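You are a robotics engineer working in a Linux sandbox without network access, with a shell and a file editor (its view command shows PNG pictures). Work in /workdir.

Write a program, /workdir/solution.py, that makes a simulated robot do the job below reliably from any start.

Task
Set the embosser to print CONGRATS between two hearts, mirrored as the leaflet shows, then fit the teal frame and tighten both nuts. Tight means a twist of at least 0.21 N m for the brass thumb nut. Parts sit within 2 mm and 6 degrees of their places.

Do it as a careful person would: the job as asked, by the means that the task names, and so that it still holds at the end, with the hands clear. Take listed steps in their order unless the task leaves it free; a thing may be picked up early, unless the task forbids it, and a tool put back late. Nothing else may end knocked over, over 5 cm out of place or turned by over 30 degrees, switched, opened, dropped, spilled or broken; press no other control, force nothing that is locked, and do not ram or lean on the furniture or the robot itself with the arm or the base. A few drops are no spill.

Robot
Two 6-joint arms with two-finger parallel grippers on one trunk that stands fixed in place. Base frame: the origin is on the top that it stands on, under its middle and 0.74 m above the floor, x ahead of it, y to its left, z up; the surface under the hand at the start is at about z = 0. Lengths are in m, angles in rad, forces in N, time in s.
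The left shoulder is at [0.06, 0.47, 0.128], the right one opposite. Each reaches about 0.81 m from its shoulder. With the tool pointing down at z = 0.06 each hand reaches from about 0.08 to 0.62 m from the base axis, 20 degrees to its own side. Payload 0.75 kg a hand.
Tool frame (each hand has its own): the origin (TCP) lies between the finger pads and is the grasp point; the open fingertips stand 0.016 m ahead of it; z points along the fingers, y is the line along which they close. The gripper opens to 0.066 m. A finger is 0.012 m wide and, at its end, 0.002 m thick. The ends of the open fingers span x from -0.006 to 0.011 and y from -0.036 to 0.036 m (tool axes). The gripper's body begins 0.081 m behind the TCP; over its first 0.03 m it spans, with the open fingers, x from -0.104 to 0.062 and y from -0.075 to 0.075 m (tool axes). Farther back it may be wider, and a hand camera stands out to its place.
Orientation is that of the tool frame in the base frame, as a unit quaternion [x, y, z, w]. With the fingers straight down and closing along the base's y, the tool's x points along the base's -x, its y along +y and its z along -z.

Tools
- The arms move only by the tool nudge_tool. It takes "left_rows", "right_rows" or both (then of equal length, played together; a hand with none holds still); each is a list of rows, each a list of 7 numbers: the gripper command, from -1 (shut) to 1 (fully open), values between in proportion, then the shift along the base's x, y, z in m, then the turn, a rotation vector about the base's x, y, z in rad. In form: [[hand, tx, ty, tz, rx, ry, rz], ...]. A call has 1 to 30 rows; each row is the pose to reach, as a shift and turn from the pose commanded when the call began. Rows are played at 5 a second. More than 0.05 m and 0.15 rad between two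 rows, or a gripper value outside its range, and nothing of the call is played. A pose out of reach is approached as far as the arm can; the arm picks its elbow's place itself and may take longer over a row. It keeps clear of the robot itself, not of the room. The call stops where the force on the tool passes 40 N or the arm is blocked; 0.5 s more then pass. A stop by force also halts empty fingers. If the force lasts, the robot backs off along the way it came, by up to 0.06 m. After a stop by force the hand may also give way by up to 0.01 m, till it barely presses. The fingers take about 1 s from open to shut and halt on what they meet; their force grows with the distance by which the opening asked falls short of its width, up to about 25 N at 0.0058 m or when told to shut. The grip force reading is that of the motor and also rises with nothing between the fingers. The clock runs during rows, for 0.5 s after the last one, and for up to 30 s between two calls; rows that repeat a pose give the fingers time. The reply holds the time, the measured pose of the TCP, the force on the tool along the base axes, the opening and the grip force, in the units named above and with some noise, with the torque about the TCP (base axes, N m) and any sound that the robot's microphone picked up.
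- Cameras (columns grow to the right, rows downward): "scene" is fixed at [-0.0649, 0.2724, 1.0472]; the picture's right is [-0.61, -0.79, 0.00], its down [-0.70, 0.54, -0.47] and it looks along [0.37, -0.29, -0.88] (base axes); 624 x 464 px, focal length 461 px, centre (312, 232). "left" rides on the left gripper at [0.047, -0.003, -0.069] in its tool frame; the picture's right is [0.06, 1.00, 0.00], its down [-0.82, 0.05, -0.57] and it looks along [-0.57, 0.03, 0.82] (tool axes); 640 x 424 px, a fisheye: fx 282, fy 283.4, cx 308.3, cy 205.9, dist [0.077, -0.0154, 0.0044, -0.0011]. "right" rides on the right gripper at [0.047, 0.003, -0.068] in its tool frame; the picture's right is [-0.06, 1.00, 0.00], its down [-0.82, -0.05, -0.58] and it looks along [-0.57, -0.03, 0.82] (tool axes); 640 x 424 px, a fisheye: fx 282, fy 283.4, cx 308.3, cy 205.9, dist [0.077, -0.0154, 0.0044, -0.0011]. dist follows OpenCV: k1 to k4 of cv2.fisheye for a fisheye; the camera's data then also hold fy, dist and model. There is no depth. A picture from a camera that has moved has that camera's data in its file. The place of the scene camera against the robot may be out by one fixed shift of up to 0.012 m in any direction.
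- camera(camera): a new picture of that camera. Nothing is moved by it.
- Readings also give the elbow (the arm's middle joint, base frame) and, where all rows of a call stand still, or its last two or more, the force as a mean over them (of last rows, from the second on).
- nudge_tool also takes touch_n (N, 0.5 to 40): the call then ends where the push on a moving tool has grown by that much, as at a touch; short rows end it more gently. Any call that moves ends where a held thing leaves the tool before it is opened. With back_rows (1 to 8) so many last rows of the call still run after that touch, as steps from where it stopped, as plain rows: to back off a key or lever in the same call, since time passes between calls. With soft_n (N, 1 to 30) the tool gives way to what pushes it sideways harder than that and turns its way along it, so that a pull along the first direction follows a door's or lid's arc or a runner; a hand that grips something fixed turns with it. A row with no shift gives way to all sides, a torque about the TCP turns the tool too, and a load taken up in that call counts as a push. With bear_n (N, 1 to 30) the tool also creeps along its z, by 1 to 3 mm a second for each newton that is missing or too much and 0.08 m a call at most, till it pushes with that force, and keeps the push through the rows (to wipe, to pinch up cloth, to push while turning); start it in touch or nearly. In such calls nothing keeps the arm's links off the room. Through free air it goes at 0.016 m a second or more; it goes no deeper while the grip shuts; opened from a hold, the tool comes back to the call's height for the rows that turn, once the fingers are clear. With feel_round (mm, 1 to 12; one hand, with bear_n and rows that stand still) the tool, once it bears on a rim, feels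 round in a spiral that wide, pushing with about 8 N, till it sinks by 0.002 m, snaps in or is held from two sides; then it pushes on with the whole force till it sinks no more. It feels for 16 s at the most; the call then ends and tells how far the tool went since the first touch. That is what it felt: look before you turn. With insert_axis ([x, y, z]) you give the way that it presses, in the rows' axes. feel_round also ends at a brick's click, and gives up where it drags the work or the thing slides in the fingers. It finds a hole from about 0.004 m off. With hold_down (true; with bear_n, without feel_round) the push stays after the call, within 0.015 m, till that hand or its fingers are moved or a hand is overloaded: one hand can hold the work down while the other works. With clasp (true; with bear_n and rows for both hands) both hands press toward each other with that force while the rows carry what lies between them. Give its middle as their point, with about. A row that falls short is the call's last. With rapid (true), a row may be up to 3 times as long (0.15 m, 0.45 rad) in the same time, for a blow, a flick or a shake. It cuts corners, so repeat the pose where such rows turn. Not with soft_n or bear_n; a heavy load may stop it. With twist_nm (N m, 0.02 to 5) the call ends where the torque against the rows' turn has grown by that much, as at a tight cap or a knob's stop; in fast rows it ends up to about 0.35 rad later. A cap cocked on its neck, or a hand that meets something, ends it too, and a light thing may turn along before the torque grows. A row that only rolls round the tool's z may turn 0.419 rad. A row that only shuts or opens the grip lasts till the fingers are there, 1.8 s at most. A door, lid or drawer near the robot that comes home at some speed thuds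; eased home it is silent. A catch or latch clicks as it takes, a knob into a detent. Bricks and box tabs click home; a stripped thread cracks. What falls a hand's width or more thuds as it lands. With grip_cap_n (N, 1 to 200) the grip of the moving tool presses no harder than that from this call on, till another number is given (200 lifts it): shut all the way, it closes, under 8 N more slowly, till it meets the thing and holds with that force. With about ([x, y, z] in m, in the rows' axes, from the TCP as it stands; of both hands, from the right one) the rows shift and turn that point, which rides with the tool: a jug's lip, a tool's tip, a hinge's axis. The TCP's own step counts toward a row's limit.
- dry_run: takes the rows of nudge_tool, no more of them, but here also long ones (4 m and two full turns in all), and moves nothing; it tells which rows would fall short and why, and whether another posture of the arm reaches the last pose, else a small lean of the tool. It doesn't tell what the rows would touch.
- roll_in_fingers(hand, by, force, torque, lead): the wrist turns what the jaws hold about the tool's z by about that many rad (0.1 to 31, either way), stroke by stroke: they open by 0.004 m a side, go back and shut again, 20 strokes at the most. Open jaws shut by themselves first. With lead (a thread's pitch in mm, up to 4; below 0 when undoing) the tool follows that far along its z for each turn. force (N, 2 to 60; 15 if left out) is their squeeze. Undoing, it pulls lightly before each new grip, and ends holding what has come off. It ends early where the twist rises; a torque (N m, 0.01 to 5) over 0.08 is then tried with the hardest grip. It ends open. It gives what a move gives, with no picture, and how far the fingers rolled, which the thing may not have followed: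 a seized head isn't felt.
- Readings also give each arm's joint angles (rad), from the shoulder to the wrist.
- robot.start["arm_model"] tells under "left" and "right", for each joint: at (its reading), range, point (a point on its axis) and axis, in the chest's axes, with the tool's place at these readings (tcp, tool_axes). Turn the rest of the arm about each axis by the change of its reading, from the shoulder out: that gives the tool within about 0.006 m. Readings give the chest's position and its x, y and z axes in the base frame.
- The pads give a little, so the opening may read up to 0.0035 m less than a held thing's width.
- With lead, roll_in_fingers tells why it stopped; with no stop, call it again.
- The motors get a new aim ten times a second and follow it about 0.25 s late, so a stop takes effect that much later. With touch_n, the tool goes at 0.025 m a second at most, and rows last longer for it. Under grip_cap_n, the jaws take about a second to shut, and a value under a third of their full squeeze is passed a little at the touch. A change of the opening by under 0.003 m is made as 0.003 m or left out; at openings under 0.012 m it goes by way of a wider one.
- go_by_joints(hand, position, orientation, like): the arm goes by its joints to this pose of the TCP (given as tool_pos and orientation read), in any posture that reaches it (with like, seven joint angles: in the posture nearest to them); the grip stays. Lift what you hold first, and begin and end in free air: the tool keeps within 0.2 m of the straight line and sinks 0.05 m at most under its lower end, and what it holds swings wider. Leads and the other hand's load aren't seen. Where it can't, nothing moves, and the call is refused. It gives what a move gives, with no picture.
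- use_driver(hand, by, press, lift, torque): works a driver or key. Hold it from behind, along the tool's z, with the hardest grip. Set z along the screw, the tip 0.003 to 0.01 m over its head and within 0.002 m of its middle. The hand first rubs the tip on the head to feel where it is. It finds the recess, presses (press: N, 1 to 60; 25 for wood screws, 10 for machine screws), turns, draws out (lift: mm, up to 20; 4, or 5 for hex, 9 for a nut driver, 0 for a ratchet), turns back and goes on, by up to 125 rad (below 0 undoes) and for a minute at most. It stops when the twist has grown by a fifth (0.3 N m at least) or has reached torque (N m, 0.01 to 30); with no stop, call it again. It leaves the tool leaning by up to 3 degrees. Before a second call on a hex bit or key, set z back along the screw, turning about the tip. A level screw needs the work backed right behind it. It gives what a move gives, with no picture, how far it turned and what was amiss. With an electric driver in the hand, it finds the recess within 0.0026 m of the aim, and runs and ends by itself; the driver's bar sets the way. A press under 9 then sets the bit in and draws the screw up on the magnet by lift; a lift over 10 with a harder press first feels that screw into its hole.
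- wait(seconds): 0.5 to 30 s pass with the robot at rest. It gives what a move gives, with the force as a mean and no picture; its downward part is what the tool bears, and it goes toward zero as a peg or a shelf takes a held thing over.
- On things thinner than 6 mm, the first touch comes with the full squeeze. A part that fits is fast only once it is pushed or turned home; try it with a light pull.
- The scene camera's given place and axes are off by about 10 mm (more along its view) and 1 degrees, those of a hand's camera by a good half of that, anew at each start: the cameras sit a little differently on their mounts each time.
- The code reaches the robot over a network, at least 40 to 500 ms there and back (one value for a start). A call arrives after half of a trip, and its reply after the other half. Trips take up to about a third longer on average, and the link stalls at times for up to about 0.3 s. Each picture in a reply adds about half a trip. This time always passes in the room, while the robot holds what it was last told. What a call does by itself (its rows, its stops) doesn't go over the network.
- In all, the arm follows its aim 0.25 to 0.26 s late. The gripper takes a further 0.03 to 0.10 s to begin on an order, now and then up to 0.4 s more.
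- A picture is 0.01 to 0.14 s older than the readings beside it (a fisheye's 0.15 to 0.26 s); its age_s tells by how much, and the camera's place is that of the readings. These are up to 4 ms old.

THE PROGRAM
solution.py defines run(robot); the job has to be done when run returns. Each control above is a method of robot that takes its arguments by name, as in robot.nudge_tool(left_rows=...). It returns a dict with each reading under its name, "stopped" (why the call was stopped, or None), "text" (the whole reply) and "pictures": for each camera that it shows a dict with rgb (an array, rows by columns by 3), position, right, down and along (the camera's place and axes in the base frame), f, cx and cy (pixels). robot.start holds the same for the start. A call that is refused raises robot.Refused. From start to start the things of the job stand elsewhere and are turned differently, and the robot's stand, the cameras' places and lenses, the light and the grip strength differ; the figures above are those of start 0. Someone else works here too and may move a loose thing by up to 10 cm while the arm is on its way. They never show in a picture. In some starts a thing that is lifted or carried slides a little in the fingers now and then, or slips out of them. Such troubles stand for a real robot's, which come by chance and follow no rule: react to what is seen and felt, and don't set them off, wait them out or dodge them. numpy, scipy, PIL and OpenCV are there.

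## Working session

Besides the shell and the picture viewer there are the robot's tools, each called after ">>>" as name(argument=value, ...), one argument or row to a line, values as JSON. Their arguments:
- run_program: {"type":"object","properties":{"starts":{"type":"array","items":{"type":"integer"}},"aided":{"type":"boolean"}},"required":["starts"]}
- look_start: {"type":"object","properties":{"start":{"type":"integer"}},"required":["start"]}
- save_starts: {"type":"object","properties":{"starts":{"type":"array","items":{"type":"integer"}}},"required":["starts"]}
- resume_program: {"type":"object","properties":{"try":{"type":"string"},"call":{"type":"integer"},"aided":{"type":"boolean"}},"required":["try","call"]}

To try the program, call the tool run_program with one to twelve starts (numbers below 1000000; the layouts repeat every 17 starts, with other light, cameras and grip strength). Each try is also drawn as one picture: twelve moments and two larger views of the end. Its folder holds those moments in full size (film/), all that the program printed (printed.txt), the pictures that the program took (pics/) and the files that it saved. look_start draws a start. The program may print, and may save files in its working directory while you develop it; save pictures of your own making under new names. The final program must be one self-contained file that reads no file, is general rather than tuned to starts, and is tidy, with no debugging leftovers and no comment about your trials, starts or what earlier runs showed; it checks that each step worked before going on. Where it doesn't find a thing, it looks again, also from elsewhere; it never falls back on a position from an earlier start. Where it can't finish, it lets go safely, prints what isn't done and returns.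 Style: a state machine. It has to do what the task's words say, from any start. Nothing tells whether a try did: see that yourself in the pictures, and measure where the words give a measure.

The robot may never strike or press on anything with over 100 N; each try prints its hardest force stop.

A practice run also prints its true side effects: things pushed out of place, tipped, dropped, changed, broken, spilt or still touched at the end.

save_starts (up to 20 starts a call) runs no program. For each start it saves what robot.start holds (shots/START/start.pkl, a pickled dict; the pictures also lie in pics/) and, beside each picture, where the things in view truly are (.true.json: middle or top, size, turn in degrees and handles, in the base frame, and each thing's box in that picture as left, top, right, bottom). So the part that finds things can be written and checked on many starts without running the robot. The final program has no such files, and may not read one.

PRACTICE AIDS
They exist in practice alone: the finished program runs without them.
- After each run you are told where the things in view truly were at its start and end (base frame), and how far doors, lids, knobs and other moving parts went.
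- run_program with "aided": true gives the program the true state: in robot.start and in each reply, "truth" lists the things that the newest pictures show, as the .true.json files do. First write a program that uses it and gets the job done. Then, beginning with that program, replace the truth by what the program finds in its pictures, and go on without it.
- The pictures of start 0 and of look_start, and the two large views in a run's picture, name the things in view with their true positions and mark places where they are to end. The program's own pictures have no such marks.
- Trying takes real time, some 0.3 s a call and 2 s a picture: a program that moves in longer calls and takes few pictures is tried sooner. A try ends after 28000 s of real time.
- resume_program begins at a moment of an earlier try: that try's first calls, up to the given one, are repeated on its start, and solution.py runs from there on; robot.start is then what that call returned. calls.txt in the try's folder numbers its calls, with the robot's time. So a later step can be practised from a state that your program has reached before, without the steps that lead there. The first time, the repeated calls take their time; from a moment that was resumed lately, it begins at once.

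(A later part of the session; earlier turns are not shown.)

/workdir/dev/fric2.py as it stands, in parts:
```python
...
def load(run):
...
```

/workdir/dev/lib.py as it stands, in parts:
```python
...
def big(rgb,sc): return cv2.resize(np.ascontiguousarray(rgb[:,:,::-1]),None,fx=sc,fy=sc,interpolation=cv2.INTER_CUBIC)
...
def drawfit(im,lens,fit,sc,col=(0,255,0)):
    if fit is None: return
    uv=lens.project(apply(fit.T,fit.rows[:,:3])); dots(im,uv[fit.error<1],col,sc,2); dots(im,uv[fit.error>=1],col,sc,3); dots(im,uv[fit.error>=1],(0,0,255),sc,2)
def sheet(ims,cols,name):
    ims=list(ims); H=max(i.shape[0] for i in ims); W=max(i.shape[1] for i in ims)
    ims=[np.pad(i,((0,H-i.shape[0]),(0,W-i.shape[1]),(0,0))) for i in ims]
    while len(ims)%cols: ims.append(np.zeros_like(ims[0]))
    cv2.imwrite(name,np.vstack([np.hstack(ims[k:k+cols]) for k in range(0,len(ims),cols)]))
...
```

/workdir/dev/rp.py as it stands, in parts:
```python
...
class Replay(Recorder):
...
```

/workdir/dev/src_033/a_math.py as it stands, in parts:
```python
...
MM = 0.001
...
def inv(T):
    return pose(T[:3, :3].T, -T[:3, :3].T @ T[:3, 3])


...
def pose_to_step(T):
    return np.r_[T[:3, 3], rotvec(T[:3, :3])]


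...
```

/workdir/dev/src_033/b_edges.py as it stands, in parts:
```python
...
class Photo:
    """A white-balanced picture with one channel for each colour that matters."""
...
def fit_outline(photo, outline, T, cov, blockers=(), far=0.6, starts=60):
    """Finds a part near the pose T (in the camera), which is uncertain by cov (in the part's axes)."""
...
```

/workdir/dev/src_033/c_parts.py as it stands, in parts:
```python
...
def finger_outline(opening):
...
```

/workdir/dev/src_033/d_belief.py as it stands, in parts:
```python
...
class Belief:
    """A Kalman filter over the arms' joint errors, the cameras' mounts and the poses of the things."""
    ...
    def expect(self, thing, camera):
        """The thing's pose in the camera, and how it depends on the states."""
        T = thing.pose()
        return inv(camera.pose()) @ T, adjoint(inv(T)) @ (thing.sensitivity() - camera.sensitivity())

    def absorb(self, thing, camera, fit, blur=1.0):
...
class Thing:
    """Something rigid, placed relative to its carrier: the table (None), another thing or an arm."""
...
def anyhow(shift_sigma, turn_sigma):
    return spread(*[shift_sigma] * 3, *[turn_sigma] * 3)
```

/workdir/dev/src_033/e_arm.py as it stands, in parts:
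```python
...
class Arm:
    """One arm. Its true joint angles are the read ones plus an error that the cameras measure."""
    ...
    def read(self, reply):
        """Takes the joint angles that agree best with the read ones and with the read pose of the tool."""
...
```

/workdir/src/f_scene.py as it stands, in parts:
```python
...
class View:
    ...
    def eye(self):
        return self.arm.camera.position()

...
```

```bash
cd /workdir; cat src/f_scene.py
```

```text
# ---------------------------------------------------------------- finding things

TABLE = np.array([[0.0, -0.7], [0.68, 0.32]])       # the part of the top that is searched
CELLS = np.stack(np.meshgrid(*[np.arange(*ends, 0.02) for ends in TABLE.T], [0.02], indexing="ij"), -1)[:, :, 0]
SLIDE = spread(*mm(0.5, 0.2, 2), 0.004, 0.008, 0.004)       # how a thing may move between the fingers
NUDGE = on_table(2 * MM, 0.01)                              # and on the table
# the larger moves that are tried where a thing fits badly: each a step from its believed pose, and a doubt
SHOVES = [(shift(x), on_table(3 * MM, 0.02)) for x in mm(0, -7, 7, -14, 14, -21, 21)]


def slips(thing):
    """The like for a held thing, which may also swivel between the pads."""
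    pads = inv(thing.local) @ shift(z=10 * MM)
    return [(pads @ pose(rot(Y_AXIS * angle)) @ inv(pads), 4 * SLIDE + anyhow(1.5 * MM, 0.06))
            for angle in (0, 0.2, -0.2, 0.4, -0.4, 0.6, -0.6, 0.8, -0.8)]


def closeness(point, radius):
    return np.exp(-0.5 * np.sum((CELLS - point)[..., :2] ** 2, -1) / radius ** 2)


def corners(box):
    B, lo, hi = box
    return apply(B, list(itertools.product(*zip(lo, hi))))


class View:
    """A picture of a hand camera, with that hand's fingers masked out."""

    def __init__(self, arm, rgb):
        self.arm, self.photo = arm, Photo(rgb, arm.lens)
        self.hulls = [apply(arm.pose(), hull) for hull in finger_hulls(arm.opening)]
        self.photo.clear &= ~self.silhouette(self.hulls, 2)
        self.seen, self.attempts = set(), {}

    def eye(self):
        return self.arm.camera.position()

    def pixels(self, points):
        return self.arm.lens.project(apply(inv(self.arm.camera.pose()), points))

    def silhouette(self, hulls, margin):
        mask = np.zeros(self.arm.lens.shape, np.uint8)
        for hull in hulls:
            dense = np.linspace(hull[:, None], hull[None], 8).reshape(-1, 3)
            cv2.fillConvexPoly(mask, cv2.convexHull(np.round(self.pixels(dense)).astype(np.int32)), 1)
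        return cv2.dilate(mask, np.ones((2 * margin + 1,) * 2, np.uint8)) > 0

    def sharpness(self, points):
        """Pixels to the millimetre on a level surface, along its foreshortened way."""
        way = self.eye() - points
        return self.arm.lens.f[0] * MM * way[..., 2] / np.sum(way ** 2, -1)

    def on_level(self, rays, z):
        rays = rays @ self.arm.camera.pose()[:3, :3].T
        eye = self.eye()
        return eye + rays * ((z - eye[2]) / np.minimum(rays[..., 2:], -0.05))

    def blobs(self, channel, threshold, skip=None, share=0.45):
        """For each patch of colour: the rays of its core, and whether all of it is in sight."""
        value = cv2.GaussianBlur(self.photo.channels[channel], (0, 0), 0.8)
        clear = self.photo.clear if skip is None else self.photo.clear & ~skip
        inner = cv2.erode(clear.astype(np.uint8), np.ones((3, 3), np.uint8), borderValue=0) > 0
        count, labels, stats, _ = cv2.connectedComponentsWithStats(((value > threshold) & clear).astype(np.uint8))
        for label in np.flatnonzero(stats[1:, 4] > 25) + 1:
            u, v, w, h = stats[label, :4]
            window = np.s_[v:v + h, u:u + w]
            core = labels[window] == label
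            core &= value[window] > share * np.percentile(value[window][core], 90)
            yield self.arm.lens.grid[window][core], bool(inner[window][core].all())

    def sweep(self, outline, low, high, yaws, cell):
        """The poses on the table, between two corners, at which the outline best agrees with the picture."""
        rows = outline.rows[outline.rows[:, 6:8].any(1)]
        pad = math.ceil(np.linalg.norm(rows[:, :2], axis=1).max() / cell) + 1
        nx, ny = np.ceil(np.subtract(high, low) / cell).astype(int)
        grid = (np.moveaxis(np.mgrid[-pad:nx + pad, -pad:ny + pad, :1], 0, -1)[:, :, 0]) * cell + np.r_[low, 0]
        heights, slopes = rows[:, 2].round(2), {}
        for z in np.unique(heights):
            uv = self.pixels(grid + z * UP)
            slope = np.array(np.gradient(cv2.GaussianBlur(self.photo.sample("light", uv), (0, 0), 0.7)))
            slopes[z] = slope / (np.hypot(*slope) + 0.03) * self.photo.shows(uv)
        found = []
        for yaw in yaws:
            R, score = rot(UP * yaw), np.zeros((nx, ny), np.float32)
            for row, z in zip(rows, heights):
                i, j = np.round((R @ row[:3])[:2] / cell).astype(int) + pad
                rising, part = unit((R @ row[6:9])[:2]), slopes[z][:, i:i + nx, j:j + ny]
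                score += rising[0] * part[0] + rising[1] * part[1]
            i, j = np.unravel_index(score.argmax(), score.shape)
            found.append((score[i, j], flat(low[0] + i * cell, low[1] + j * cell, yaw)))
        return [T for _, T in sorted(found, key=lambda entry: -entry[0])]


def extent(points):
    """Middle, short side, long side and the long side's direction of the rectangle round some points."""
    middle, sides, angle = cv2.minAreaRect((points[:, :2] / MM).astype(np.float32))
    return mm(*middle), min(sides) * MM, max(sides) * MM, (angle + 90 * (sides[1] > sides[0])) * DEG


def across_the_table(T):
    """The same pose of a symmetric bar, with its x axis to the robot's right."""
    return T if T[1, 0] < 0 else T @ flat(0, 0, math.pi)


class Scene:
    """The things on the table, as the hand cameras have seen them."""

    YAWS = np.arange(48) * 7.5 * DEG

    def __init__(self, robot):
        self.belief = Belief()
        self.arms = [Arm(robot, side, self.belief) for side in ("right", "left")]
        self.glyphs = {letter: Glyph(letter) for letter in STROKES}
        self.templates = np.array([[standard(glyph.drawn(1.15 * Glyph.PATCH @ rot(UP * yaw) + glyph.middle))
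                                    for yaw in self.YAWS] for glyph in self.glyphs.values()])
        self.nut_outline = nut_outline()
        self.rail = self.frame = self.leaflet = None
        self.parts = []                     # tiles and nuts
        self.clutter = []                   # boxes round other things that may stand tall
        self.unseen = np.ones(CELLS.shape[:2])      # for each cell of the table: how likely it hides a part
        self.visits = np.zeros(CELLS.shape[:2])     # and how often it has been searched since a part went missing
        for arm in self.arms:
            self.measure_mount(arm, robot.start["pictures"][arm.side]["rgb"])

    def things(self):
        return [thing for thing in (self.rail, self.frame, self.leaflet, *self.parts) if thing]

    def loose(self):
        return [part for part in self.parts if part.carrier is None]

    def forget(self, thing):
        """The thing is not where it was believed to be, but it will not be far."""
        if thing is self.frame:
            self.frame = None
        elif thing in self.parts:
            self.parts.remove(thing)
            self.unseen += 10 * closeness(thing.position(), 0.07)
            self.visits *= 1 - closeness(thing.position(), 0.1)
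        thing.put(thing.pose(), np.eye(6))

    def likeliest_hiding_place(self):
        """The middle of the stretch of table that most needs a look."""
        cells = CELLS.reshape(-1, 3)
        covered = hidden(cells, 100 * UP, self.clutter + self.leaflet.boxes()).reshape(self.unseen.shape)
        score = cv2.GaussianBlur(self.unseen * ~covered, (0, 0), 2.2, borderType=cv2.BORDER_CONSTANT)
        target = cells[np.argmax(score * 0.3 ** self.visits)]
        self.visits += closeness(target, 0.05)
        return target

    def pin_frame(self, home):
        """On its studs the frame has next to no play, and the countersinks of its holes show."""
        self.frame.put(self.rail.pose() @ home, spread(*mm(0.3, 0.3, 0.1), 0.001, 0.0005, 0.002), self.rail)
        self.frame.outline = frame_outline(4.5 * MM)

    def doubt_heading(self, arm):
        """One arm alone cannot tell an error of its first joint from a turn of all things about that joint."""
        way, twist = np.eye(len(self.belief.cov))[arm.slot.start], arm.sensitivity()[:, arm.slot.start]
        for thing in self.things():
            way[thing.slot] = adjoint(inv(thing.pose())) @ twist
        self.belief.cov += (1.3 * DEG) ** 2 * np.outer(way, way)

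    # -- following known things

    def measure_mount(self, arm, rgb):
        fingers = Thing(self.belief, "fingers", finger_outline(arm.opening), np.eye(4), anyhow(0.2 * MM, 0.002), arm)
        T, H = self.belief.expect(fingers, arm.camera)
        fit = fit_outline(Photo(rgb, arm.lens), fingers.outline, T, H @ self.belief.cov @ H.T, starts=500)
        if fit and fit.share > 0.5:
            self.belief.absorb(fingers, arm.camera, fit)

    def riders(self, view, carrier):
        """The things that ride on the carrier and are large enough in the picture to be measured."""
        return [thing for thing in self.things()
                if thing.carrier is carrier and (thing is self.frame or view.sharpness(thing.position()) > 1)]

    def blockers(self, view, thing, T, riders):
        """The boxes of other things that may hide the thing at T, in its axes."""
        near = [other for other in self.things() if other not in (thing, self.rail, *riders) and
                (other not in self.parts or thing not in self.parts or np.linalg.norm(other.position() - T[:3, 3]) < 0.12)]
        return moved_boxes([box for other in near for box in other.boxes()], inv(T))

    def fit(self, view, thing, leap=np.eye(4), extra=0.0, starts=80, riders=()):
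        T, H = self.belief.expect(thing, view.arm.camera)
        cov = 2 * H @ self.belief.cov @ H.T + anyhow(0.15 * MM, 0.001) + extra
        outline = thing.outline
        for rider in riders:
            outline = outline.joined(rider.outline, rider.local)
        blockers = self.blockers(view, thing, thing.pose() @ leap, riders)
        return fit_outline(view.photo, outline, T @ leap, cov, blockers, starts=starts)

    def track(self, view, thing, stray=0.0, leaps=(), share=0.55, count=30, riders=()):
        """Measures a thing near where it is believed to be: it may have strayed a little, or made one of the leaps.
        Together with its riders it is measured only roughly, but no single edge can mislead."""
        fit = self.fit(view, thing, extra=stray, riders=riders)
        if fit and (fit.share < (share if thing.carrier in self.arms else 0.8) or fit.share_of(ACROSS, 1.0) < 0.5):
            to_beat = fit.count + 4
            for leap, cov in leaps:
                other = self.fit(view, thing, leap, cov, riders=riders)
                if other and other.count > to_beat and other.share > fit.share + 0.03:
                    fit, stray, to_beat = other, cov, other.count
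        view.attempts[thing] = fit
        if not fit or fit.share < share or fit.count < count:
            return
        T, H = self.belief.expect(thing, view.arm.camera)
        surprise = pose_to_step(inv(T) @ fit.T)
        if np.any(stray) and surprise @ np.linalg.solve(H @ self.belief.cov @ H.T + anyhow(0.15 * MM, 0.003), surprise) > 25:
            thing.doubt(stray + np.outer(surprise, surprise))
        self.belief.absorb(thing, view.arm.camera, fit, 4 if riders else 1)
        view.seen.add(thing)

    def observe(self, arm):
        """Takes a picture and brings everything that it shows up to date."""
        view = View(arm, arm.snap())
        riders = self.riders(view, self.rail) if self.rail else []
        if riders:
            self.track(view, self.rail, NUDGE, SHOVES, riders=riders)
        for thing in self.things():
            if thing.carrier in self.arms:
                thing.doubt(SLIDE / 40)
                self.track(view, thing, SLIDE, slips(thing), share=0.62)
            elif thing in riders and thing is not self.frame:
                thing.doubt(on_table(0.05 * MM, 0.002))
                self.track(view, thing, on_table(0.5 * MM, 0.02), share=0.62, count=20)
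            elif thing in riders or riders and thing is self.rail:
                self.track(view, thing)
            elif thing in (self.rail, self.frame):
                self.track(view, thing, NUDGE, SHOVES)
        if self.rail:
            self.find_parts(view)
        return view

    def _best_of(self, view, thing, guesses, share, count):
        """Puts the thing at the guess (a pose and a doubt) that fits best, if any fits well."""
        before, riders, fits = thing.pose(), self.riders(view, thing), []
        for guess, cov in guesses:
            thing.put(guess, cov)
            fits.append((self.fit(view, thing, starts=300, riders=riders), guess, cov))
        fits = [entry for entry in fits if entry[0] and entry[0].share > share and entry[0].count > count]
        if not fits:
            thing.put(before, on_table(0.01, 0.05))
            return False
        enough = 0.97 * max(fit.count * fit.share for fit, _, _ in fits)
        fit, guess, cov = next(entry for entry in fits if entry[0].count * entry[0].share >= enough)
        thing.put(guess, 4 * cov)
        self.belief.absorb(thing, view.arm.camera, fit, 4 if riders else 1)
        self.track(view, thing)
        return True

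    # -- finding the large things

    @staticmethod
    def _teal_bars(view, z):
        """The poses that the frame may have, if it lies at this height."""
        for rays, whole in view.blobs("teal", 0.3):
            middle, width, length, yaw = extent(view.on_level(rays, z + FRAME_HEIGHT))
            if 0.03 < width < 0.085 and 0.22 < length < 0.42:
                slack = 0 if whole else max(0.32 - length, 0) / 2
                yield from (across_the_table(flat(*middle, yaw, z) @ shift(x)) for x in {-slack, 0, slack})

    def find_frame(self, view):
        """At first the frame lies on the table. If it is lost later, it may lie on other things, and tilted."""
        frame = self.frame or Thing(self.belief, "frame", frame_outline(), np.eye(4), np.eye(6))
        level, tilted = on_table(0.02, 0.06), spread(0.02, 0.02, 0.01, 0.12, 0.06, 0.06)
        ways = [(0, level), (RAIL_TOP, level), (RAIL_TOP, tilted), (STUD_TOP, tilted)][:4 if self.rail else 1]
        if self._best_of(view, frame, [(T, cov) for z, cov in ways for T in self._teal_bars(view, z)], 0.65, 80):
            self.frame = frame
            return True
        return False

    def find_rail(self, view):
        rail = self.rail or Thing(self.belief, "rail", rail_outline(), np.eye(4), np.eye(6))
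        if self.frame.carrier is rail:
            guesses = [(T @ shift(z=-RAIL_TOP), on_table(0.02, 0.06)) for T in self._teal_bars(view, RAIL_TOP)]
        else:
            best = view.sweep(rail.outline, (0.1, -0.5), (0.58, 0.2), np.arange(-120, -59, 2) * DEG, 2 * MM)[0]
            guesses = [(best @ shift(k * POCKET_PITCH), on_table(3 * MM, 0.02)) for k in (-1, 0, 1)]
        if self._best_of(view, rail, guesses, 0.65, 100):
            self.rail = rail
            return True
        return False

    def find_leaflet(self, view):
        leaflet = self.leaflet or Thing(self.belief, "leaflet", leaflet_outline(), np.eye(4), np.eye(6))
        behind = max(self.rail.position()[0], self.frame.position()[0]) + 0.025
        best = view.sweep(leaflet.outline, (behind, -0.45), (behind + 0.15, 0.15), np.arange(-102, -77, 2) * DEG, 4 * MM)
        if self._best_of(view, leaflet, [(best[0], spread(*mm(8, 4, 1), 0.03, 0.002, 0.02))], 0.6, 45):
            self.leaflet = leaflet

    # -- finding tiles and nuts

    def _try_pose(self, view, outline, T, turn_sigma):
        """Fits a part that stands at about T; gives the fit and the pose that it finds."""
        camera = view.arm.camera.pose()
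        reach = np.linalg.norm(T[:3, 3] - camera[:3, 3])
        cov = spread(*np.array([0.008, 0.008, 0.005]) * (reach + 0.08), 0.006, 0.006, turn_sigma)
        near = [box for thing in self.parts if 0.015 < np.linalg.norm(thing.position() - T[:3, 3]) < 0.07
                for box in thing.boxes()]
        fit = fit_outline(view.photo, outline, inv(camera) @ T, cov, moved_boxes(near, inv(T)), starts=12)
        return fit, fit and camera @ fit.T

    def _read_tile(self, view, points, z):
        middle = points.mean(0)
        scores = self.templates @ standard(view.photo.sample("red", view.pixels(middle + 1.15 * Glyph.PATCH)))
        best = None
        for index in np.argsort(-scores.max(1))[:3]:
            if scores[index].max() < max(0.55, scores.max() - 0.1):
                break
            glyph = list(self.glyphs.values())[index]
            guess = flat(*middle[:2], self.YAWS[scores[index].argmax()], z) @ shift(*-glyph.middle)
            fit, T = self._try_pose(view, glyph.outline, guess, 0.12)
            if fit and glyph.letter == "O":
                fit, T = max((self._try_pose(view, glyph.outline, guess @ flat(0, 0, turn * DEG), 0.15)
                              for turn in range(0, 180, 22)), key=lambda entry: entry[0].count if entry[0] else 0)
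            if fit and fit.share_of(BODY) > 0.3:
                likeness = glyph.likeness(view.photo, fit.T)
                if likeness > 0.75 and (best is None or likeness > best[0]):
                    best = likeness, glyph.letter, glyph.outline, fit, T
        return best

    def _read_nut(self, view, points, z):
        middle = extent(points)[0]
        fit, T = self._try_pose(view, self.nut_outline, flat(*middle, 0, z), 0.001)
        if not fit or fit.share_of(BODY) < 0.6:
            return None
        angles = np.arange(12) * 30 * DEG
        rings = mm(1.5, 8)[:, None, None] * np.stack([np.cos(angles), np.sin(angles), 0 * angles], 1) + NUT_HEIGHT * UP
        uv = view.arm.lens.project(apply(fit.T, rings))
        bore, face = np.median(view.photo.sample("brass", uv) + view.photo.sample("light", uv), 1)
        return (fit.share, "nut", self.nut_outline, fit, T) if face - bore > 0.15 else None

    def _supports(self, view, ray, height):
        """The heights at which a part that is seen along this ray may stand."""
        heights = [0.0]
        for thing, top, half in ((self.rail, RAIL_TOP, mm(165, 32)), (self.frame, FRAME_HEIGHT, mm(163, 26))):
            if thing and thing.carrier not in self.arms:
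                z = thing.position()[2] + top
                if np.all(np.abs(apply(inv(thing.pose()), view.on_level(ray, z + height))[:2]) < half):
                    heights += [z, POCKET_FLOOR] if thing is self.rail else [z, z + NUT_REST] if thing.carrier else [z]
        return heights

    def _in_plain_sight(self, view, points, but=None):
        boxes = [box for thing in self.things() if thing is not but for box in thing.boxes()] + self.clutter
        return view.photo.shows(view.pixels(points)) & ~hidden(points, view.eye(), boxes, 2 * MM)

    def find_parts(self, view):
        """Updates the loose tiles and nuts from a picture: new ones, moved ones and ones that have gone."""
        skip = view.silhouette([corners(box) for thing in self.things() if thing.carrier or thing is self.leaflet
                                for box in thing.boxes() if thing is not self.frame or thing.carrier is view.arm], 2)
        missed, hints = self.loose(), []
        for channel, threshold, height, (least, most), read in (("red", 0.16, 25.3 * MM, mm(7, 26), self._read_tile),
                                                               ("yellow or glare", 0.42, 12 * MM, mm(20, 48), self._read_nut)):
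            for rays, whole in view.blobs(channel, threshold, skip):
                sightings, places = [], []
                for z in self._supports(view, rays.mean(0), height):
                    points = view.on_level(rays, z + height)
                    _, width, length, _ = extent(points)
                    if least < length < most and view.sharpness(points.mean(0)) > 0.6:
                        places.append(points.mean(0))
                        sightings.append(whole and least < width and read(view, points, z))
                sightings = [sighting for sighting in sightings if sighting]
                if sightings:
                    part = self._note(view, *max(sightings, key=lambda entry: entry[0] + entry[3].share))
                    missed = [other for other in missed if other is not part]
                else:
                    hints += places[:1]
        for part in missed:
            box = part.pose(), mm(-14, -14, 18), mm(14, 14, 27)
            if view.sharpness(part.position()) > max(0.8, 0.7 * part.quality) and \
                    self._in_plain_sight(view, corners(box), part).all():
                patch = view.silhouette([corners(box)], 0)
                if part.kind != "nut" or np.sum(view.photo.channels["yellow"][patch] > 0.42) < 20:
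                    self.forget(part)
        self._update_unseen(view, hints)

    def _update_unseen(self, view, hints):
        """What was in plain sight hides nothing, except where a patch of red or brass could not be made out."""
        cells = CELLS.reshape(-1, 3)
        shown = np.all([self._in_plain_sight(view, cells + offset) for offset in
                        mm((17, 0, 8), (-17, 0, 8), (0, 17, 8), (0, -17, 8))], 0) & (view.sharpness(cells) > 0.7)
        self.unseen *= np.where(shown, 0.15, 1).reshape(self.unseen.shape)
        for place in hints:
            if all(np.linalg.norm((place - part.position())[:2]) > 0.02 for part in self.parts):
                self.unseen = np.maximum(self.unseen, 6 * closeness(place, 0.025))

    def _note(self, view, score, kind, outline, fit, T):
        quality = score * view.sharpness(T[:3, 3])
        known = [part for part in self.loose() if np.linalg.norm((part.position() - T[:3, 3])[:2]) < 0.014]
        part = known[0] if known else Thing(self.belief, kind, outline, T, np.eye(6))
        if not known:
            self.parts.append(part)
        period = 1e-3 if kind == "nut" else math.pi if kind in SAME_UPSIDE_DOWN else 2 * math.pi
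        turn = round(yaw_of(inv(T) @ part.pose()) / period) * period
        fit, T = fit.turned(turn), T @ flat(0, 0, turn)
        step = pose_to_step(inv(part.pose()) @ T)
        same = known and part.kind == kind and abs(step[5]) < 0.25
        if same and np.linalg.norm(step[:3]) < 2 * MM + 2 * MM / min(quality, part.quality):
            part.doubt(on_table(0.3 * MM, 0.02))
        elif quality > min(0.85 * part.quality, 1.2) or same:
            part.kind, part.outline, part.quality = kind, outline, 0.0
            z = T[2, 3] if T[2, 3] > 5 * MM else 0.0
            part.put(flat(*T[:2, 3], yaw_of(T), z), on_table(0.01, 0.2) + spread(0, 0, z / 10, 0, 0, 0))
        else:
            return part
        view.seen.add(part)
        part.quality = max(part.quality, quality)
        self.belief.absorb(part, view.arm.camera, fit)
        return part

    # -- finding a part that has fallen over

    def _refit(self, view, outline, T, turn_sigma, shift_sigma):
        camera = view.arm.camera.pose()
        ray = unit(T[:3, :3].T @ (camera[:3, 3] - T[:3, 3]))
        cov = anyhow(shift_sigma, turn_sigma) + (3 * MM) ** 2 * np.outer(*[np.r_[ray, 0, 0, 0]] * 2)
        about = adjoint(shift(z=11 * MM))
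        boxes = [box for thing in self.things() if np.linalg.norm(thing.position() - T[:3, 3]) < 0.07 and thing in self.parts
                 for box in thing.boxes()]
        fit = fit_outline(view.photo, outline, inv(camera) @ T, about @ cov @ about.T, moved_boxes(boxes, inv(T)), starts=16)
        return (fit.count * fit.share ** 2, camera @ fit.T, fit) if fit else (0, T, None)

    def odd_spots(self, view, kind):
        known = view.silhouette([corners(box) for thing in self.things() if thing in (*self.parts, self.leaflet) for box in thing.boxes()] +
                                [corners(box) for box in self.clutter], 3) | view.silhouette(view.hulls, 6)
        channels = view.photo.channels
        light = channels["light"]
        around = cv2.resize(cv2.medianBlur((light[::8, ::8] * 60 + 100).astype(np.uint8), 15), light.shape[::-1]) / 60 - 100 / 60
        shiny = view.silhouette([corners(box) for box in moved_boxes(SOLID["rail"], self.rail.pose())], 2)
        channels["cream"] = (channels["yellow"] + 0.5 * np.maximum(light - around, 0) * ~shiny).astype(np.float32)
        for rays, _ in view.blobs(*(("yellow or glare", 0.42) if kind == "nut" else ("cream", 0.08)), known, 0):
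            for z in self._supports(view, rays.mean(0), 11 * MM):
                middle, width, length, _ = extent(view.on_level(rays, z + 11 * MM))
                spot = np.r_[middle, z + 11 * MM]
                if width > 14 * MM and length < 50 * MM and view.sharpness(spot) > 0.9:
                    yield spot

    def find_clutter(self, view):
        """A wooden stand belongs to another kit: tall things stand on it, and beyond it."""
        skip = view.silhouette([corners(box) for box in self.leaflet.boxes()], 4) if self.leaflet else None
        for rays, _ in view.blobs("yellow", 0.33, skip):
            points = view.on_level(rays, 0.03)
            points = points[(view.eye()[2] - 0.03 > 0.65 * np.linalg.norm(points - view.eye(), axis=1)) &
                            np.all((points[:, :2] > TABLE[0]) & (points[:, :2] < TABLE[1]), 1)]
            if len(points) > 50:
                middle, width, length, yaw = extent(points)
                if width > 0.04 and length > 0.06:
                    away = math.copysign(math.pi / 2, middle[1] - self.rail.position()[1])
                    half = np.array([length, width, 0]) / 2
                    self.clutter += [(flat(*middle, yaw), -half, half + 0.115 * UP),
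                                     (flat(*middle, away), mm(70, -60, 0), mm(400, 60, 135))]
```

```bash
cd /workdir; cat dev/lib.py; cat src/b_edges.py src/d_belief.py
```

```text
import glob,os,json,pickle,sys
exec(''.join(open(f).read() for f in sorted(glob.glob('/workdir/src/*.py'))))
np.set_printoptions(precision=3,suppress=True,linewidth=190)
_L={}
def lens_of(p):
    k=(p['f'],p['cx'],p['cy'])
    if k not in _L: _L[k]=Lens(p)
    return _L[k]
def camT(p): return pose(orthonormal([p['right'],p['down'],p['along']]),p['position'])
def toolT(r,h): return pose(Rotation.from_quat(r[h+'_orientation']).as_matrix(),r[h+'_tool_pos'])
def loadpic(f):
    d=json.load(open(f[:-4]+'.json')); d['rgb']=cv2.imread(f)[:,:,::-1].copy(); return d
def big(rgb,sc): return cv2.resize(np.ascontiguousarray(rgb[:,:,::-1]),None,fx=sc,fy=sc,interpolation=cv2.INTER_CUBIC)
def dots(im,uv,col,sc,r=1):
    for u in np.atleast_2d(uv):
        if np.all(np.abs(u)<5000): cv2.circle(im,tuple(np.round(((u+.5)*sc-.5)*16).astype(int).tolist()),r*16,col,-1,cv2.LINE_AA,4)
def drawfit(im,lens,fit,sc,col=(0,255,0)):
    if fit is None: return
    uv=lens.project(apply(fit.T,fit.rows[:,:3])); dots(im,uv[fit.error<1],col,sc,2); dots(im,uv[fit.error>=1],col,sc,3); dots(im,uv[fit.error>=1],(0,0,255),sc,2)
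def sheet(ims,cols,name):
    ims=list(ims); H=max(i.shape[0] for i in ims); W=max(i.shape[1] for i in ims)
    ims=[np.pad(i,((0,H-i.shape[0]),(0,W-i.shape[1]),(0,0))) for i in ims]
    while len(ims)%cols: ims.append(np.zeros_like(ims[0]))
    cv2.imwrite(name,np.vstack([np.hstack(ims[k:k+cols]) for k in range(0,len(ims),cols)]))
def label(im,t,y=15,col=(0,255,255)): cv2.putText(im,str(t),(4,y),0,.5,col,1,cv2.LINE_AA); return im
def nominal_mount(h):
    return pose(Rotation.from_euler('xyz',[-35.08,0,86.55 if h=='left' else 93.45],True).as_matrix(),[.0471,-.0026 if h=='left' else .0026,-.0684])

# ---------------------------------------------------------------- pictures and outline fitting

class Lens:
    """The fisheye of a hand camera."""

    def __init__(self, picture):
        self.f = np.array([picture["f"], picture.get("fy", picture["f"])], float)
        self.c = np.array([picture["cx"], picture["cy"]], float)
        self.k = np.array(picture["dist"], float)
        self.shape = picture["rgb"].shape[:2]
        v, u = np.mgrid[:self.shape[0], :self.shape[1]]
        self.grid = self.rays(np.stack([u, v], -1)).astype(np.float32)
        self.inside = self.grid[..., 2] > math.cos(60 * DEG)

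    def _bend(self, t):
        t2 = t * t
        return 1 + t2 * (self.k[0] + t2 * (self.k[1] + t2 * (self.k[2] + t2 * self.k[3])))

    def project(self, X):
        r = np.hypot(X[..., 0], X[..., 1]) + 1e-12
        t = np.minimum(np.arctan2(r, X[..., 2]), 1.6)
        return X[..., :2] * (t * self._bend(t) / r)[..., None] * self.f + self.c

    def rays(self, uv):
        xy = (np.asarray(uv, float) - self.c) / self.f
        bent = np.linalg.norm(xy, axis=-1) + 1e-12
        t = bent
        for _ in range(10):
            t = bent / self._bend(t)
        return np.concatenate([xy * (np.sin(t) / bent)[..., None], np.cos(t)[..., None]], -1)


class Photo:
    """A white-balanced picture with one channel for each colour that matters."""

    def __init__(self, rgb, lens):
        self.lens = lens
        img = cv2.GaussianBlur(rgb.astype(np.float32), (0, 0), 0.6)
        some = img[::4, ::4][lens.inside[::4, ::4]]
        top = some.max(1)
        grey = some[(top > 0.55 * np.percentile(top, 75)) & (top < 250)]
        chroma = np.log(grey[:, [0, 2]] + 1) - np.log(grey[:, 1:2] + 1)
        cast = np.median(chroma, 0)
        for radius in (0.15, 0.08, 0.05):
            near = np.linalg.norm(chroma - cast, axis=1) < radius
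            if near.any():
                cast = np.median(chroma[near], 0)
        level = np.median(grey[:, 1])
        balanced = img / (np.exp([cast[0], 0, cast[1]]) * level).astype(np.float32)
        red, green, blue = np.log(balanced + 0.08).transpose(2, 0, 1)
        yellow, glare = (red + green) / 2 - blue, self._glare(img)
        self.channels = {"light": np.log(balanced.mean(2) + 0.25), "red": red - 1.3 * green + 0.3 * blue,
                         "teal": (green + blue) / 2 - red, "yellow": yellow,
                         "yellow or glare": np.maximum(yellow, 0.9 * glare - 0.1),
                         "brass": np.maximum(balanced @ np.float32([0.6, 0.4, -1]), 1.4 * glare - 1)}
        self.clear = lens.inside.copy()

    @staticmethod
    def _glare(img):
        """Where polished brass may be too bright to show its colour: small patches that are burnt out."""
        bright = img[..., :2].min(2)
        around = cv2.resize(cv2.medianBlur(bright[::8, ::8].astype(np.uint8), 17), bright.shape[::-1])
        floor = around.clip(233, 247).astype(np.float32) + 3
        return np.clip((bright - floor) / (0.75 * (255 - floor)), 0, 1) * (around < 247)

    def sample(self, channel, uv):
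        uv = np.asarray(uv, np.float32)
        return cv2.remap(self.channels[channel], uv[..., 0], uv[..., 1], cv2.INTER_LINEAR,
                         borderMode=cv2.BORDER_REPLICATE)

    def shows(self, uv):
        h, w = self.clear.shape
        u, v = np.round(uv[..., 0]).astype(int), np.round(uv[..., 1]).astype(int)
        return (u > 1) & (u < w - 2) & (v > 1) & (v < h - 2) & self.clear[v.clip(0, h - 1), u.clip(0, w - 1)]


CHANNELS = ("light", "red", "teal", "brass")
BLEED = np.array([0, 0, 0, 0.6])        # pixels by which a bright ground eats into an edge of each channel


class Outline:
    """Sample points on the edges of a part, in its own frame.

    Each has its tangent, the way along which the channel rises (zero if either way may),
    and a face that must look at the camera. Boxes (low and high corner) hide what lies behind them.
    """

    def __init__(self, boxes=()):
        self.rows = np.zeros((0, 14))
        self.boxes = [(np.eye(4), np.array(lo, float), np.array(hi, float)) for lo, hi in boxes]

    def add(self, points, tangents, rising=(0, 0, 0), face=(0, 0, 0), channel="light", tag=0):
        rows = np.zeros((len(points), 14))
        rows[:, 0:3], rows[:, 3:6], rows[:, 6:9], rows[:, 9:12] = points, unit(tangents), rising, unit(face)
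        rows[:, 12], rows[:, 13] = CHANNELS.index(channel), tag
        self.rows = np.vstack([self.rows, rows])

    def line(self, a, b, pitch, *args, trim=1.2 * MM, **kwargs):
        a, b = np.array(a, float), np.array(b, float)
        length = np.linalg.norm(b - a)
        count = max(1, round((length - 2 * trim) / pitch))
        along = (trim + (np.arange(count) + 0.5) / count * (length - 2 * trim)) / length
        self.add(a + along[:, None] * (b - a), b - a, *args, **kwargs)

    def circle(self, centre, radius, count, outward, **kwargs):
        angles = np.arange(count) * 2 * math.pi / count
        out = np.stack([np.cos(angles), np.sin(angles), 0 * angles], 1)
        self.add(np.array(centre) + radius * out, np.cross(UP, out), outward * out, **kwargs)

    def joined(self, other, T=np.eye(4)):
        both = Outline()
        rows = other.rows.copy()
        rows[:, :12] = (rows[:, :12].reshape(-1, 4, 3) @ T[:3, :3].T).reshape(-1, 12)
        rows[:, :3] += T[:3, 3]
        both.rows = np.vstack([self.rows, rows])
        both.boxes = self.boxes + moved_boxes(other.boxes, T)
        return both


def moved_boxes(boxes, T):
    return [(T @ B, lo, hi) for B, lo, hi in boxes]


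def hidden(points, eye, boxes, grow=0.0):
    """Which points lie behind one of the boxes, seen from the eye."""
    out = np.zeros(len(points), bool)
    for B, lo, hi in boxes:
        back = inv(B)
        start = apply(back, points)
        way = apply(back, eye) - start
        way[np.abs(way) < 1e-9] = 1e-9
        a, b = (lo - grow - start) / way, (hi + grow - start) / way
        enter, leave = np.minimum(a, b).max(1), np.maximum(a, b).min(1)
        out |= (enter < leave) & (leave > 0) & (enter < 1)
    return out


class Fit:
    """Result of an outline fit: the pose in the camera, how firmly and which way the edges pull, and what matched."""

    def __init__(self, T, info, pull, rows, error):
        self.T, self.info, self.pull, self.rows, self.error = T, info, pull, rows, error
        self.count = int(np.sum(error < 1.0))
        self.share = self.count / max(len(error), 1)

    def share_of(self, tag, if_none=0.0):
        error = self.error[self.rows[:, 13] == tag]
        return float(np.mean(error < 1.0)) if len(error) > 3 else if_none

    def turned(self, angle):
        """The same fit, for a part that looks alike when it is turned by this angle."""
        turn = flat(0, 0, angle)
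        A = adjoint(turn)
        return Fit(self.T @ turn, A.T @ self.info @ A, A.T @ self.pull, self.rows, self.error)


def edge_candidates(photo, outline, T, reach, blockers, far):
    """For each visible outline point: the edges along its normal, and how a small step moves it there."""
    rows, eye = outline.rows, inv(T)[:3, 3]
    to_eye = eye - rows[:, :3]
    uv = photo.lens.project(apply(T, rows[:, :3]))
    keep = photo.shows(uv) & (np.sum(unit(to_eye) * rows[:, 9:12], 1) >= np.where(rows[:, 9:12].any(1), 0.06, -1))
    keep &= np.linalg.norm(to_eye, axis=1) < far
    keep[keep] = ~hidden(rows[keep, :3], eye, outline.boxes, -0.15 * MM)
    keep[keep] = ~hidden(rows[keep, :3], eye, blockers, 1.2 * MM)
    rows, uv = rows[keep], uv[keep]
    if len(rows) < 6:
        return None
    points = rows[:, :3]
    flow = np.stack([(photo.lens.project(apply(T, points + 1e-5 * axis)) - uv) / 1e-5 for axis in np.eye(3)], -1)
    tangent = unit(np.einsum("nij,nj->ni", flow, rows[:, 3:6]))
    normal = tangent[:, ::-1] * [-1, 1]
    across = np.einsum("ni,nij->nj", normal, flow)
    sign = np.sign(np.sum(across * rows[:, 6:9], 1))
    s = np.arange(-reach - 1.5, reach + 1.6, 0.5)
    slope = np.zeros((len(rows), len(s) - 4))
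    for index in np.unique(rows[:, 12]):
        mine = rows[:, 12] == index
        line = uv[mine, None] + normal[mine, None] * s[:, None]
        profile = sum(photo.sample(CHANNELS[int(index)], line + side * tangent[mine, None]) for side in (-1.2, 0, 1.2))
        slope[mine] = (profile[:, 4:] + profile[:, 3:-1] - profile[:, 1:-3] - profile[:, :-4]) / 9
    slope = np.where(sign[:, None] == 0, np.abs(slope), slope * sign[:, None])
    before, here, after = slope[:, :-2], slope[:, 1:-1], slope[:, 2:]
    peaks = np.where((here > before) & (here >= after) & (here > 0.008), here, 0)
    place = s[3:-3] + 0.25 * (before - after) / np.minimum(before - 2 * here + after, -1e-9)
    place -= (sign * BLEED[rows[:, 12].astype(int)])[:, None]
    best = np.argsort(-peaks, 1)[:, :4]
    peaks, place = np.take_along_axis(peaks, best, 1), np.take_along_axis(place, best, 1)
    weight = peaks / (peaks + 0.02) * np.sqrt(peaks / (peaks[:, :1] + 1e-9))
    return rows, np.hstack([across, np.cross(points, across)]), np.where(peaks > 0, place, 1e3), weight


def fit_outline(photo, outline, T, cov, blockers=(), far=0.6, starts=60):
    """Finds a part near the pose T (in the camera), which is uncertain by cov (in the part's axes)."""
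    prior = np.linalg.inv(cov)
    rng = np.random.default_rng(0)
    total = np.zeros(6)
    found = edge_candidates(photo, outline, T, 1, blockers, far)
    if found is None:
        return None
    wide = float(np.clip(2.5 * np.sqrt(np.percentile(np.einsum("ni,ij,nj->n", found[1], cov, found[1]), 80)), 3, 40))
    for reach, tries, widths in ((wide, starts, np.geomspace(max(wide / 4, 1.5), 1.0, 9)),
                                 (max(3.0, wide / 4), 1, (1.5, 1.0, 1.0, 0.7)), (2.5, 1, (0.7, 0.6, 0.5, 0.5))):
        found = edge_candidates(photo, outline, T @ step_to_pose(total), round(reach), blockers, far)
        if found is None:
            return None
        rows, J, place, weight = found
        outer = (J[:, :, None] * J[:, None, :]).reshape(len(J), 36)
        steps = rng.standard_normal((tries, 6)) @ np.linalg.cholesky(cov).T
        steps[0] = 0
        for width in widths:
            miss = place - (steps @ J.T)[..., None]
            pull = weight / (1 + (miss / width) ** 2) ** 2
            trust = pull / (pull.sum(2, keepdims=True) + 0.1) / (2 * width ** 2)
            info = (trust.sum(2) @ outer).reshape(-1, 6, 6)
            force = (trust * miss).sum(2) @ J - (steps + total) @ prior
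            steps = steps + np.linalg.solve(info + prior, force[..., None])[..., 0]
        miss = place - (steps @ J.T)[..., None]
        score = (weight / (1 + miss ** 2)).max(2).sum(1)
        best = int(np.argmax(score - 0.5 * np.einsum("mi,ij,mj->m", steps + total, prior, steps + total)))
        total = pose_to_step(step_to_pose(total) @ step_to_pose(steps[best]))
    return Fit(T @ step_to_pose(total), info[best], prior @ total, rows, np.abs(miss[best]).min(1))



# ---------------------------------------------------------------- what is known of every pose

class Belief:
    """A Kalman filter over the arms' joint errors, the cameras' mounts and the poses of the things."""

    def __init__(self):
        self.cov = np.zeros((0, 0))
        self.members = []

    def enrol(self, member, cov):
        member.slot = slice(len(self.cov), len(self.cov) + len(cov))
        self.cov = np.pad(self.cov, (0, len(cov)))
        self.cov[member.slot, member.slot] = cov
        self.members.append(member)

    def fade(self, slot, keep, cov):
        """Keeps a share of what is known of some states, and adds doubt to them."""
        self.cov[slot] *= keep
        self.cov[:, slot] *= keep
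        self.cov[slot, slot] += cov

    def expect(self, thing, camera):
        """The thing's pose in the camera, and how it depends on the states."""
        T = thing.pose()
        return inv(camera.pose()) @ T, adjoint(inv(T)) @ (thing.sensitivity() - camera.sensitivity())

    def absorb(self, thing, camera, fit, blur=1.0):
        trust = min(1.0, 50 / max(fit.count, 1))
        info, pull = trust * fit.info, trust * fit.pull
        back = adjoint(inv(fit.T))
        noise = blur ** 2 * back @ spread(*mm(0.08, 0.08, 0.08), 0.0007, 0.0007, 0.0007) @ back.T
        applied = np.zeros(len(self.cov))
        for _ in range(3):
            T, H = self.expect(thing, camera)
            cross = self.cov @ H.T
            gain = cross @ np.linalg.inv(np.eye(6) + info @ (noise + H @ cross))
            change = gain @ (pull + info @ (pose_to_step(inv(T) @ fit.T) + H @ applied))
            for member in self.members:
                member.correct((change - applied)[member.slot])
            applied = change
        self.cov -= gain @ info @ cross.T
        self.cov = (self.cov + self.cov.T) / 2


class Thing:
    """Something rigid, placed relative to its carrier: the table (None), another thing or an arm."""

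    def __init__(self, belief, kind, outline, local, cov, carrier=None):
        self.belief, self.kind, self.outline = belief, kind, outline
        self.local, self.carrier = local, carrier
        self.quality = 0.0
        belief.enrol(self, cov)

    def pose(self):
        return self.local if self.carrier is None else self.carrier.pose() @ self.local

    def position(self):
        return self.pose()[:3, 3]

    def boxes(self):
        return moved_boxes(self.outline.boxes, self.pose())

    def sensitivity(self):
        S = np.zeros((6, len(self.belief.cov))) if self.carrier is None else self.carrier.sensitivity()
        S[:, self.slot] = adjoint(self.pose())
        return S

    def correct(self, step):
        self.local = self.local @ step_to_pose(step)

    def put(self, T, cov, carrier=None):
        """Forgets where it was: it is now at about T in the base frame, and rides on the carrier."""
        self.local, self.carrier = (T if carrier is None else inv(carrier.pose()) @ T), carrier
        self.belief.fade(self.slot, 0, cov)

    def doubt(self, cov):
        self.belief.fade(self.slot, 1, cov)


def on_table(shift_sigma, turn_sigma):
    return spread(shift_sigma, shift_sigma, 0.1 * MM, 0.001, 0.001, turn_sigma)


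def anyhow(shift_sigma, turn_sigma):
    return spread(*[shift_sigma] * 3, *[turn_sigma] * 3)
```

```bash
cd /workdir; cat > dev/t61.py <<'E'
exec(open('/workdir/dev/rp.py').read().split("if __name__")[0])
import glob
ims=[]
for run in sorted(glob.glob('runs/033_*')):
    run=run.split('/')[1]
    R=Replay.__new__(Replay); f=open(f'runs/{run}/log.pkl','rb'); R.start=pickle.load(f)[2]
    out=[]
    for side in ('right','left'):
        b=Belief(); arm=Arm(R,side,b)
        fingers = Thing(b, "fingers", finger_outline(arm.opening), np.eye(4), anyhow(0.2 * MM, 0.002), arm)
        T, H = b.expect(fingers, arm.camera); rgb=R.start['pictures'][side]['rgb']
        fit = fit_outline(Photo(rgb, arm.lens), fingers.outline, T, H @ b.cov @ H.T, starts=500)
        l0=arm.camera.local.copy(); b.absorb(fingers, arm.camera, fit)
        out+=[side,fit.count,len(fit.error),pose_to_step(inv(l0)@arm.camera.local)*1e3, 'sd',np.sqrt(np.diag(b.cov)[arm.camera.slot])*1e3]
        if run.endswith('55'):
            im=big(rgb,2); drawfit(im,arm.lens,fit,2,(0,255,0)); ims.append(im)
    print(run,*out)
sheet(ims,1,'dev/a.png')
E
python3 dev/t61.py
```

```text
033_start51 right 140 142 [  1.8  -3.5  -4.3 -12.1   4.    1.2] sd [0.4 0.3 0.2 2.9 3.4 2.4] left 137 142 [-2.4 -0.  -0.6 -6.5 -0.  -5.5] sd [0.4 0.3 0.2 2.8 3.3 2.3]
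033_start52 right 138 142 [ 1.  -3.9 -2.7 -6.5  4.4  0.9] sd [0.4 0.3 0.2 2.9 3.3 2.4] left 135 142 [ 3.4 -8.8 -7.4 -4.3 -1.2 -1.8] sd [0.4 0.3 0.2 3.1 3.4 2.5]
033_start55 right 81 142 [ -8.1  -2.8  -6.2   1.9   7.5 -17.9] sd [0.5 0.3 0.2 3.5 4.6 2.8] left 133 142 [ -5.3  -3.8 -14.9   2.2   4.7  -0.4] sd [0.5 0.3 0.2 3.2 3.9 2.4]
033_start56 right 140 142 [ -4.6   3.4 -13.    1.9  -5.9   1.3] sd [0.5 0.3 0.2 3.1 3.9 2.3] left 142 142 [ 2.7  1.  -3.5 -0.4  3.  -8.3] sd [0.4 0.3 0.2 2.9 3.5 2.3]
033_start58 right 127 131 [ 3.1 -7.9  4.7  0.5  3.3  4.7] sd [0.3 0.3 0.2 2.9 2.9 2.4] left 127 129 [ 0.4 -2.4  8.6  3.5 14.6  4.7] sd [0.3 0.3 0.2 2.8 3.  2.3]
033_start60 right 139 141 [-2.3 -4.   0.4 -6.4  5.8 -4.2] sd [0.4 0.3 0.2 2.9 3.1 2.4] left 138 142 [ -5.4  -2.7  -2.9 -14.2  -4.3  -5.4] sd [0.4 0.3 0.2 2.9 3.3 2.3]
033_start61 right 140 142 [ -3.6  -0.9 -12.1   8.1   1.1  -3.9] sd [0.4 0.3 0.2 3.1 3.8 2.4] left 127 131 [10.6 -5.3  6.1  3.8  0.8 12.3] sd [0.3 0.3 0.2 2.9 3.  2.3]
033_start62 right 135 137 [ 1.8 -4.   2.6 -3.7 13.2  0.5] sd [0.3 0.3 0.2 2.8 3.  2.4] left 140 142 [-1.8  3.1 -8.8 -0.5 -3.2 -9. ] sd [0.4 0.3 0.2 3.  3.8 2.3]
033_start63 right 136 142 [ 2.1 -5.  -8.8 -6.6  5.2  8.4] sd [0.4 0.3 0.2 3.  3.6 2.4] left 128 129 [  2.6  -0.1   9.9   0.1  -6.5 -12.7] sd [0.3 0.3 0.2 2.7 2.9 2.3]
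033_start65 right 128 129 [-3.7  0.6  7.7  8.6  1.2  6.5] sd [0.3 0.3 0.2 2.8 3.  2.3] left 132 142 [-1.8 -3.7 -5.  -6.2  4.1 11.5] sd [0.4 0.3 0.2 2.9 3.4 2.4]
033_start66 right 137 142 [ 0.6 -3.3 -8.3 10.2 12.1  0.3] sd [0.4 0.3 0.2 3.  3.6 2.4] left 141 142 [  2.5  -1.1 -15.9  -1.1  -5.2   0.7] sd [0.5 0.3 0.2 3.2 3.9 2.4]
033_start67 right 132 141 [ 6.6 -3.6 -2.   3.4  9.2 -8.7] sd [0.4 0.3 0.2 2.9 3.3 2.4] left 138 142 [ 1.  -2.6 -5.3 -9.5  8.6 -1.3] sd [0.4 0.3 0.2 3.  3.5 2.4]
```

View /workdir/dev/a.png

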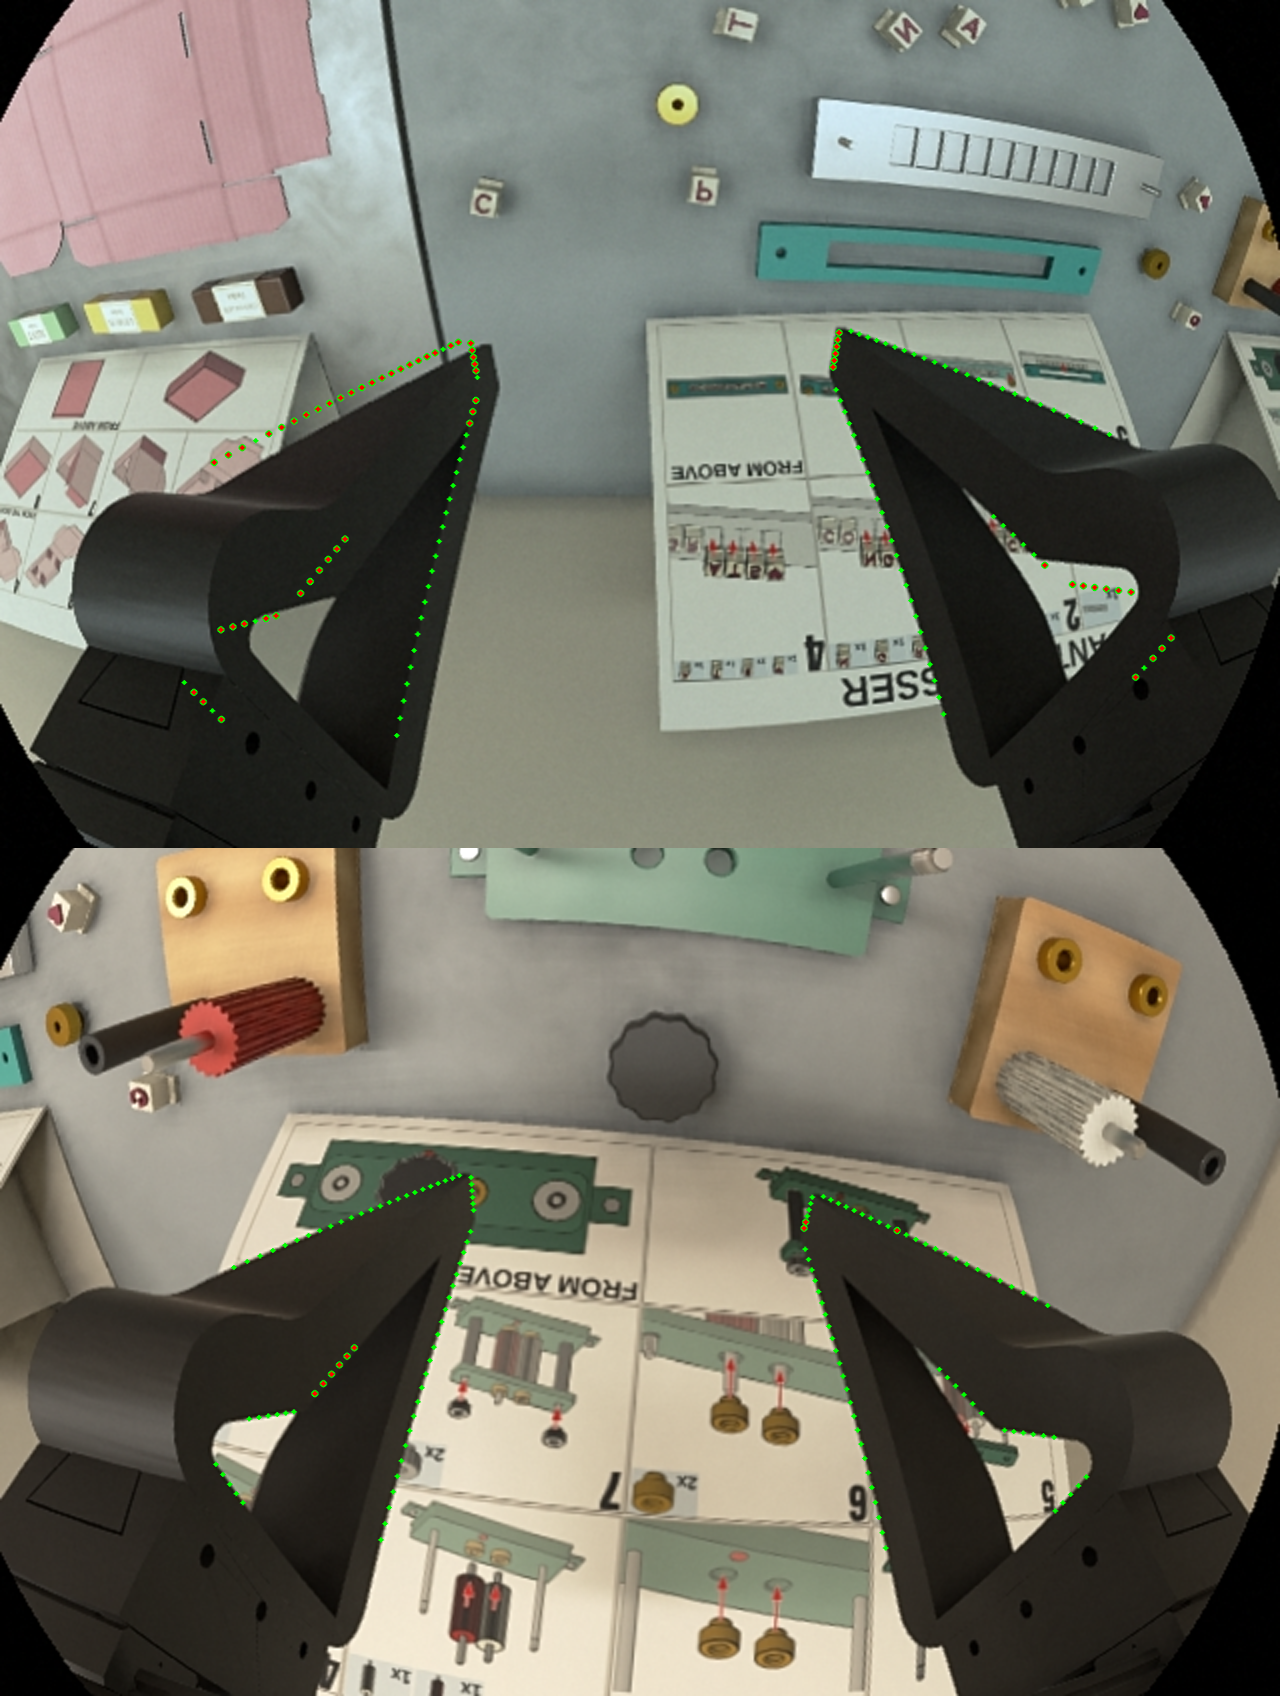

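```bash
cd /workdir; ls shots | tr '\n' ' '; ls runs | sed 's/.*start//' | sort -n | uniq | tr '\n' ' '; df -h /workdir | tail -1
```

```text
0 1 10 11 12 13 14 15 16 2 3 4 5 6 7 8 9 0 1 2 3 4 5 6 7 8 9 10 11 12 13 14 15 16 34 36 37 38 40 41 42 44 51 52 55 56 58 60 61 62 63 65 66 67 /dev/vda        252G   11G   72G  13% /
```

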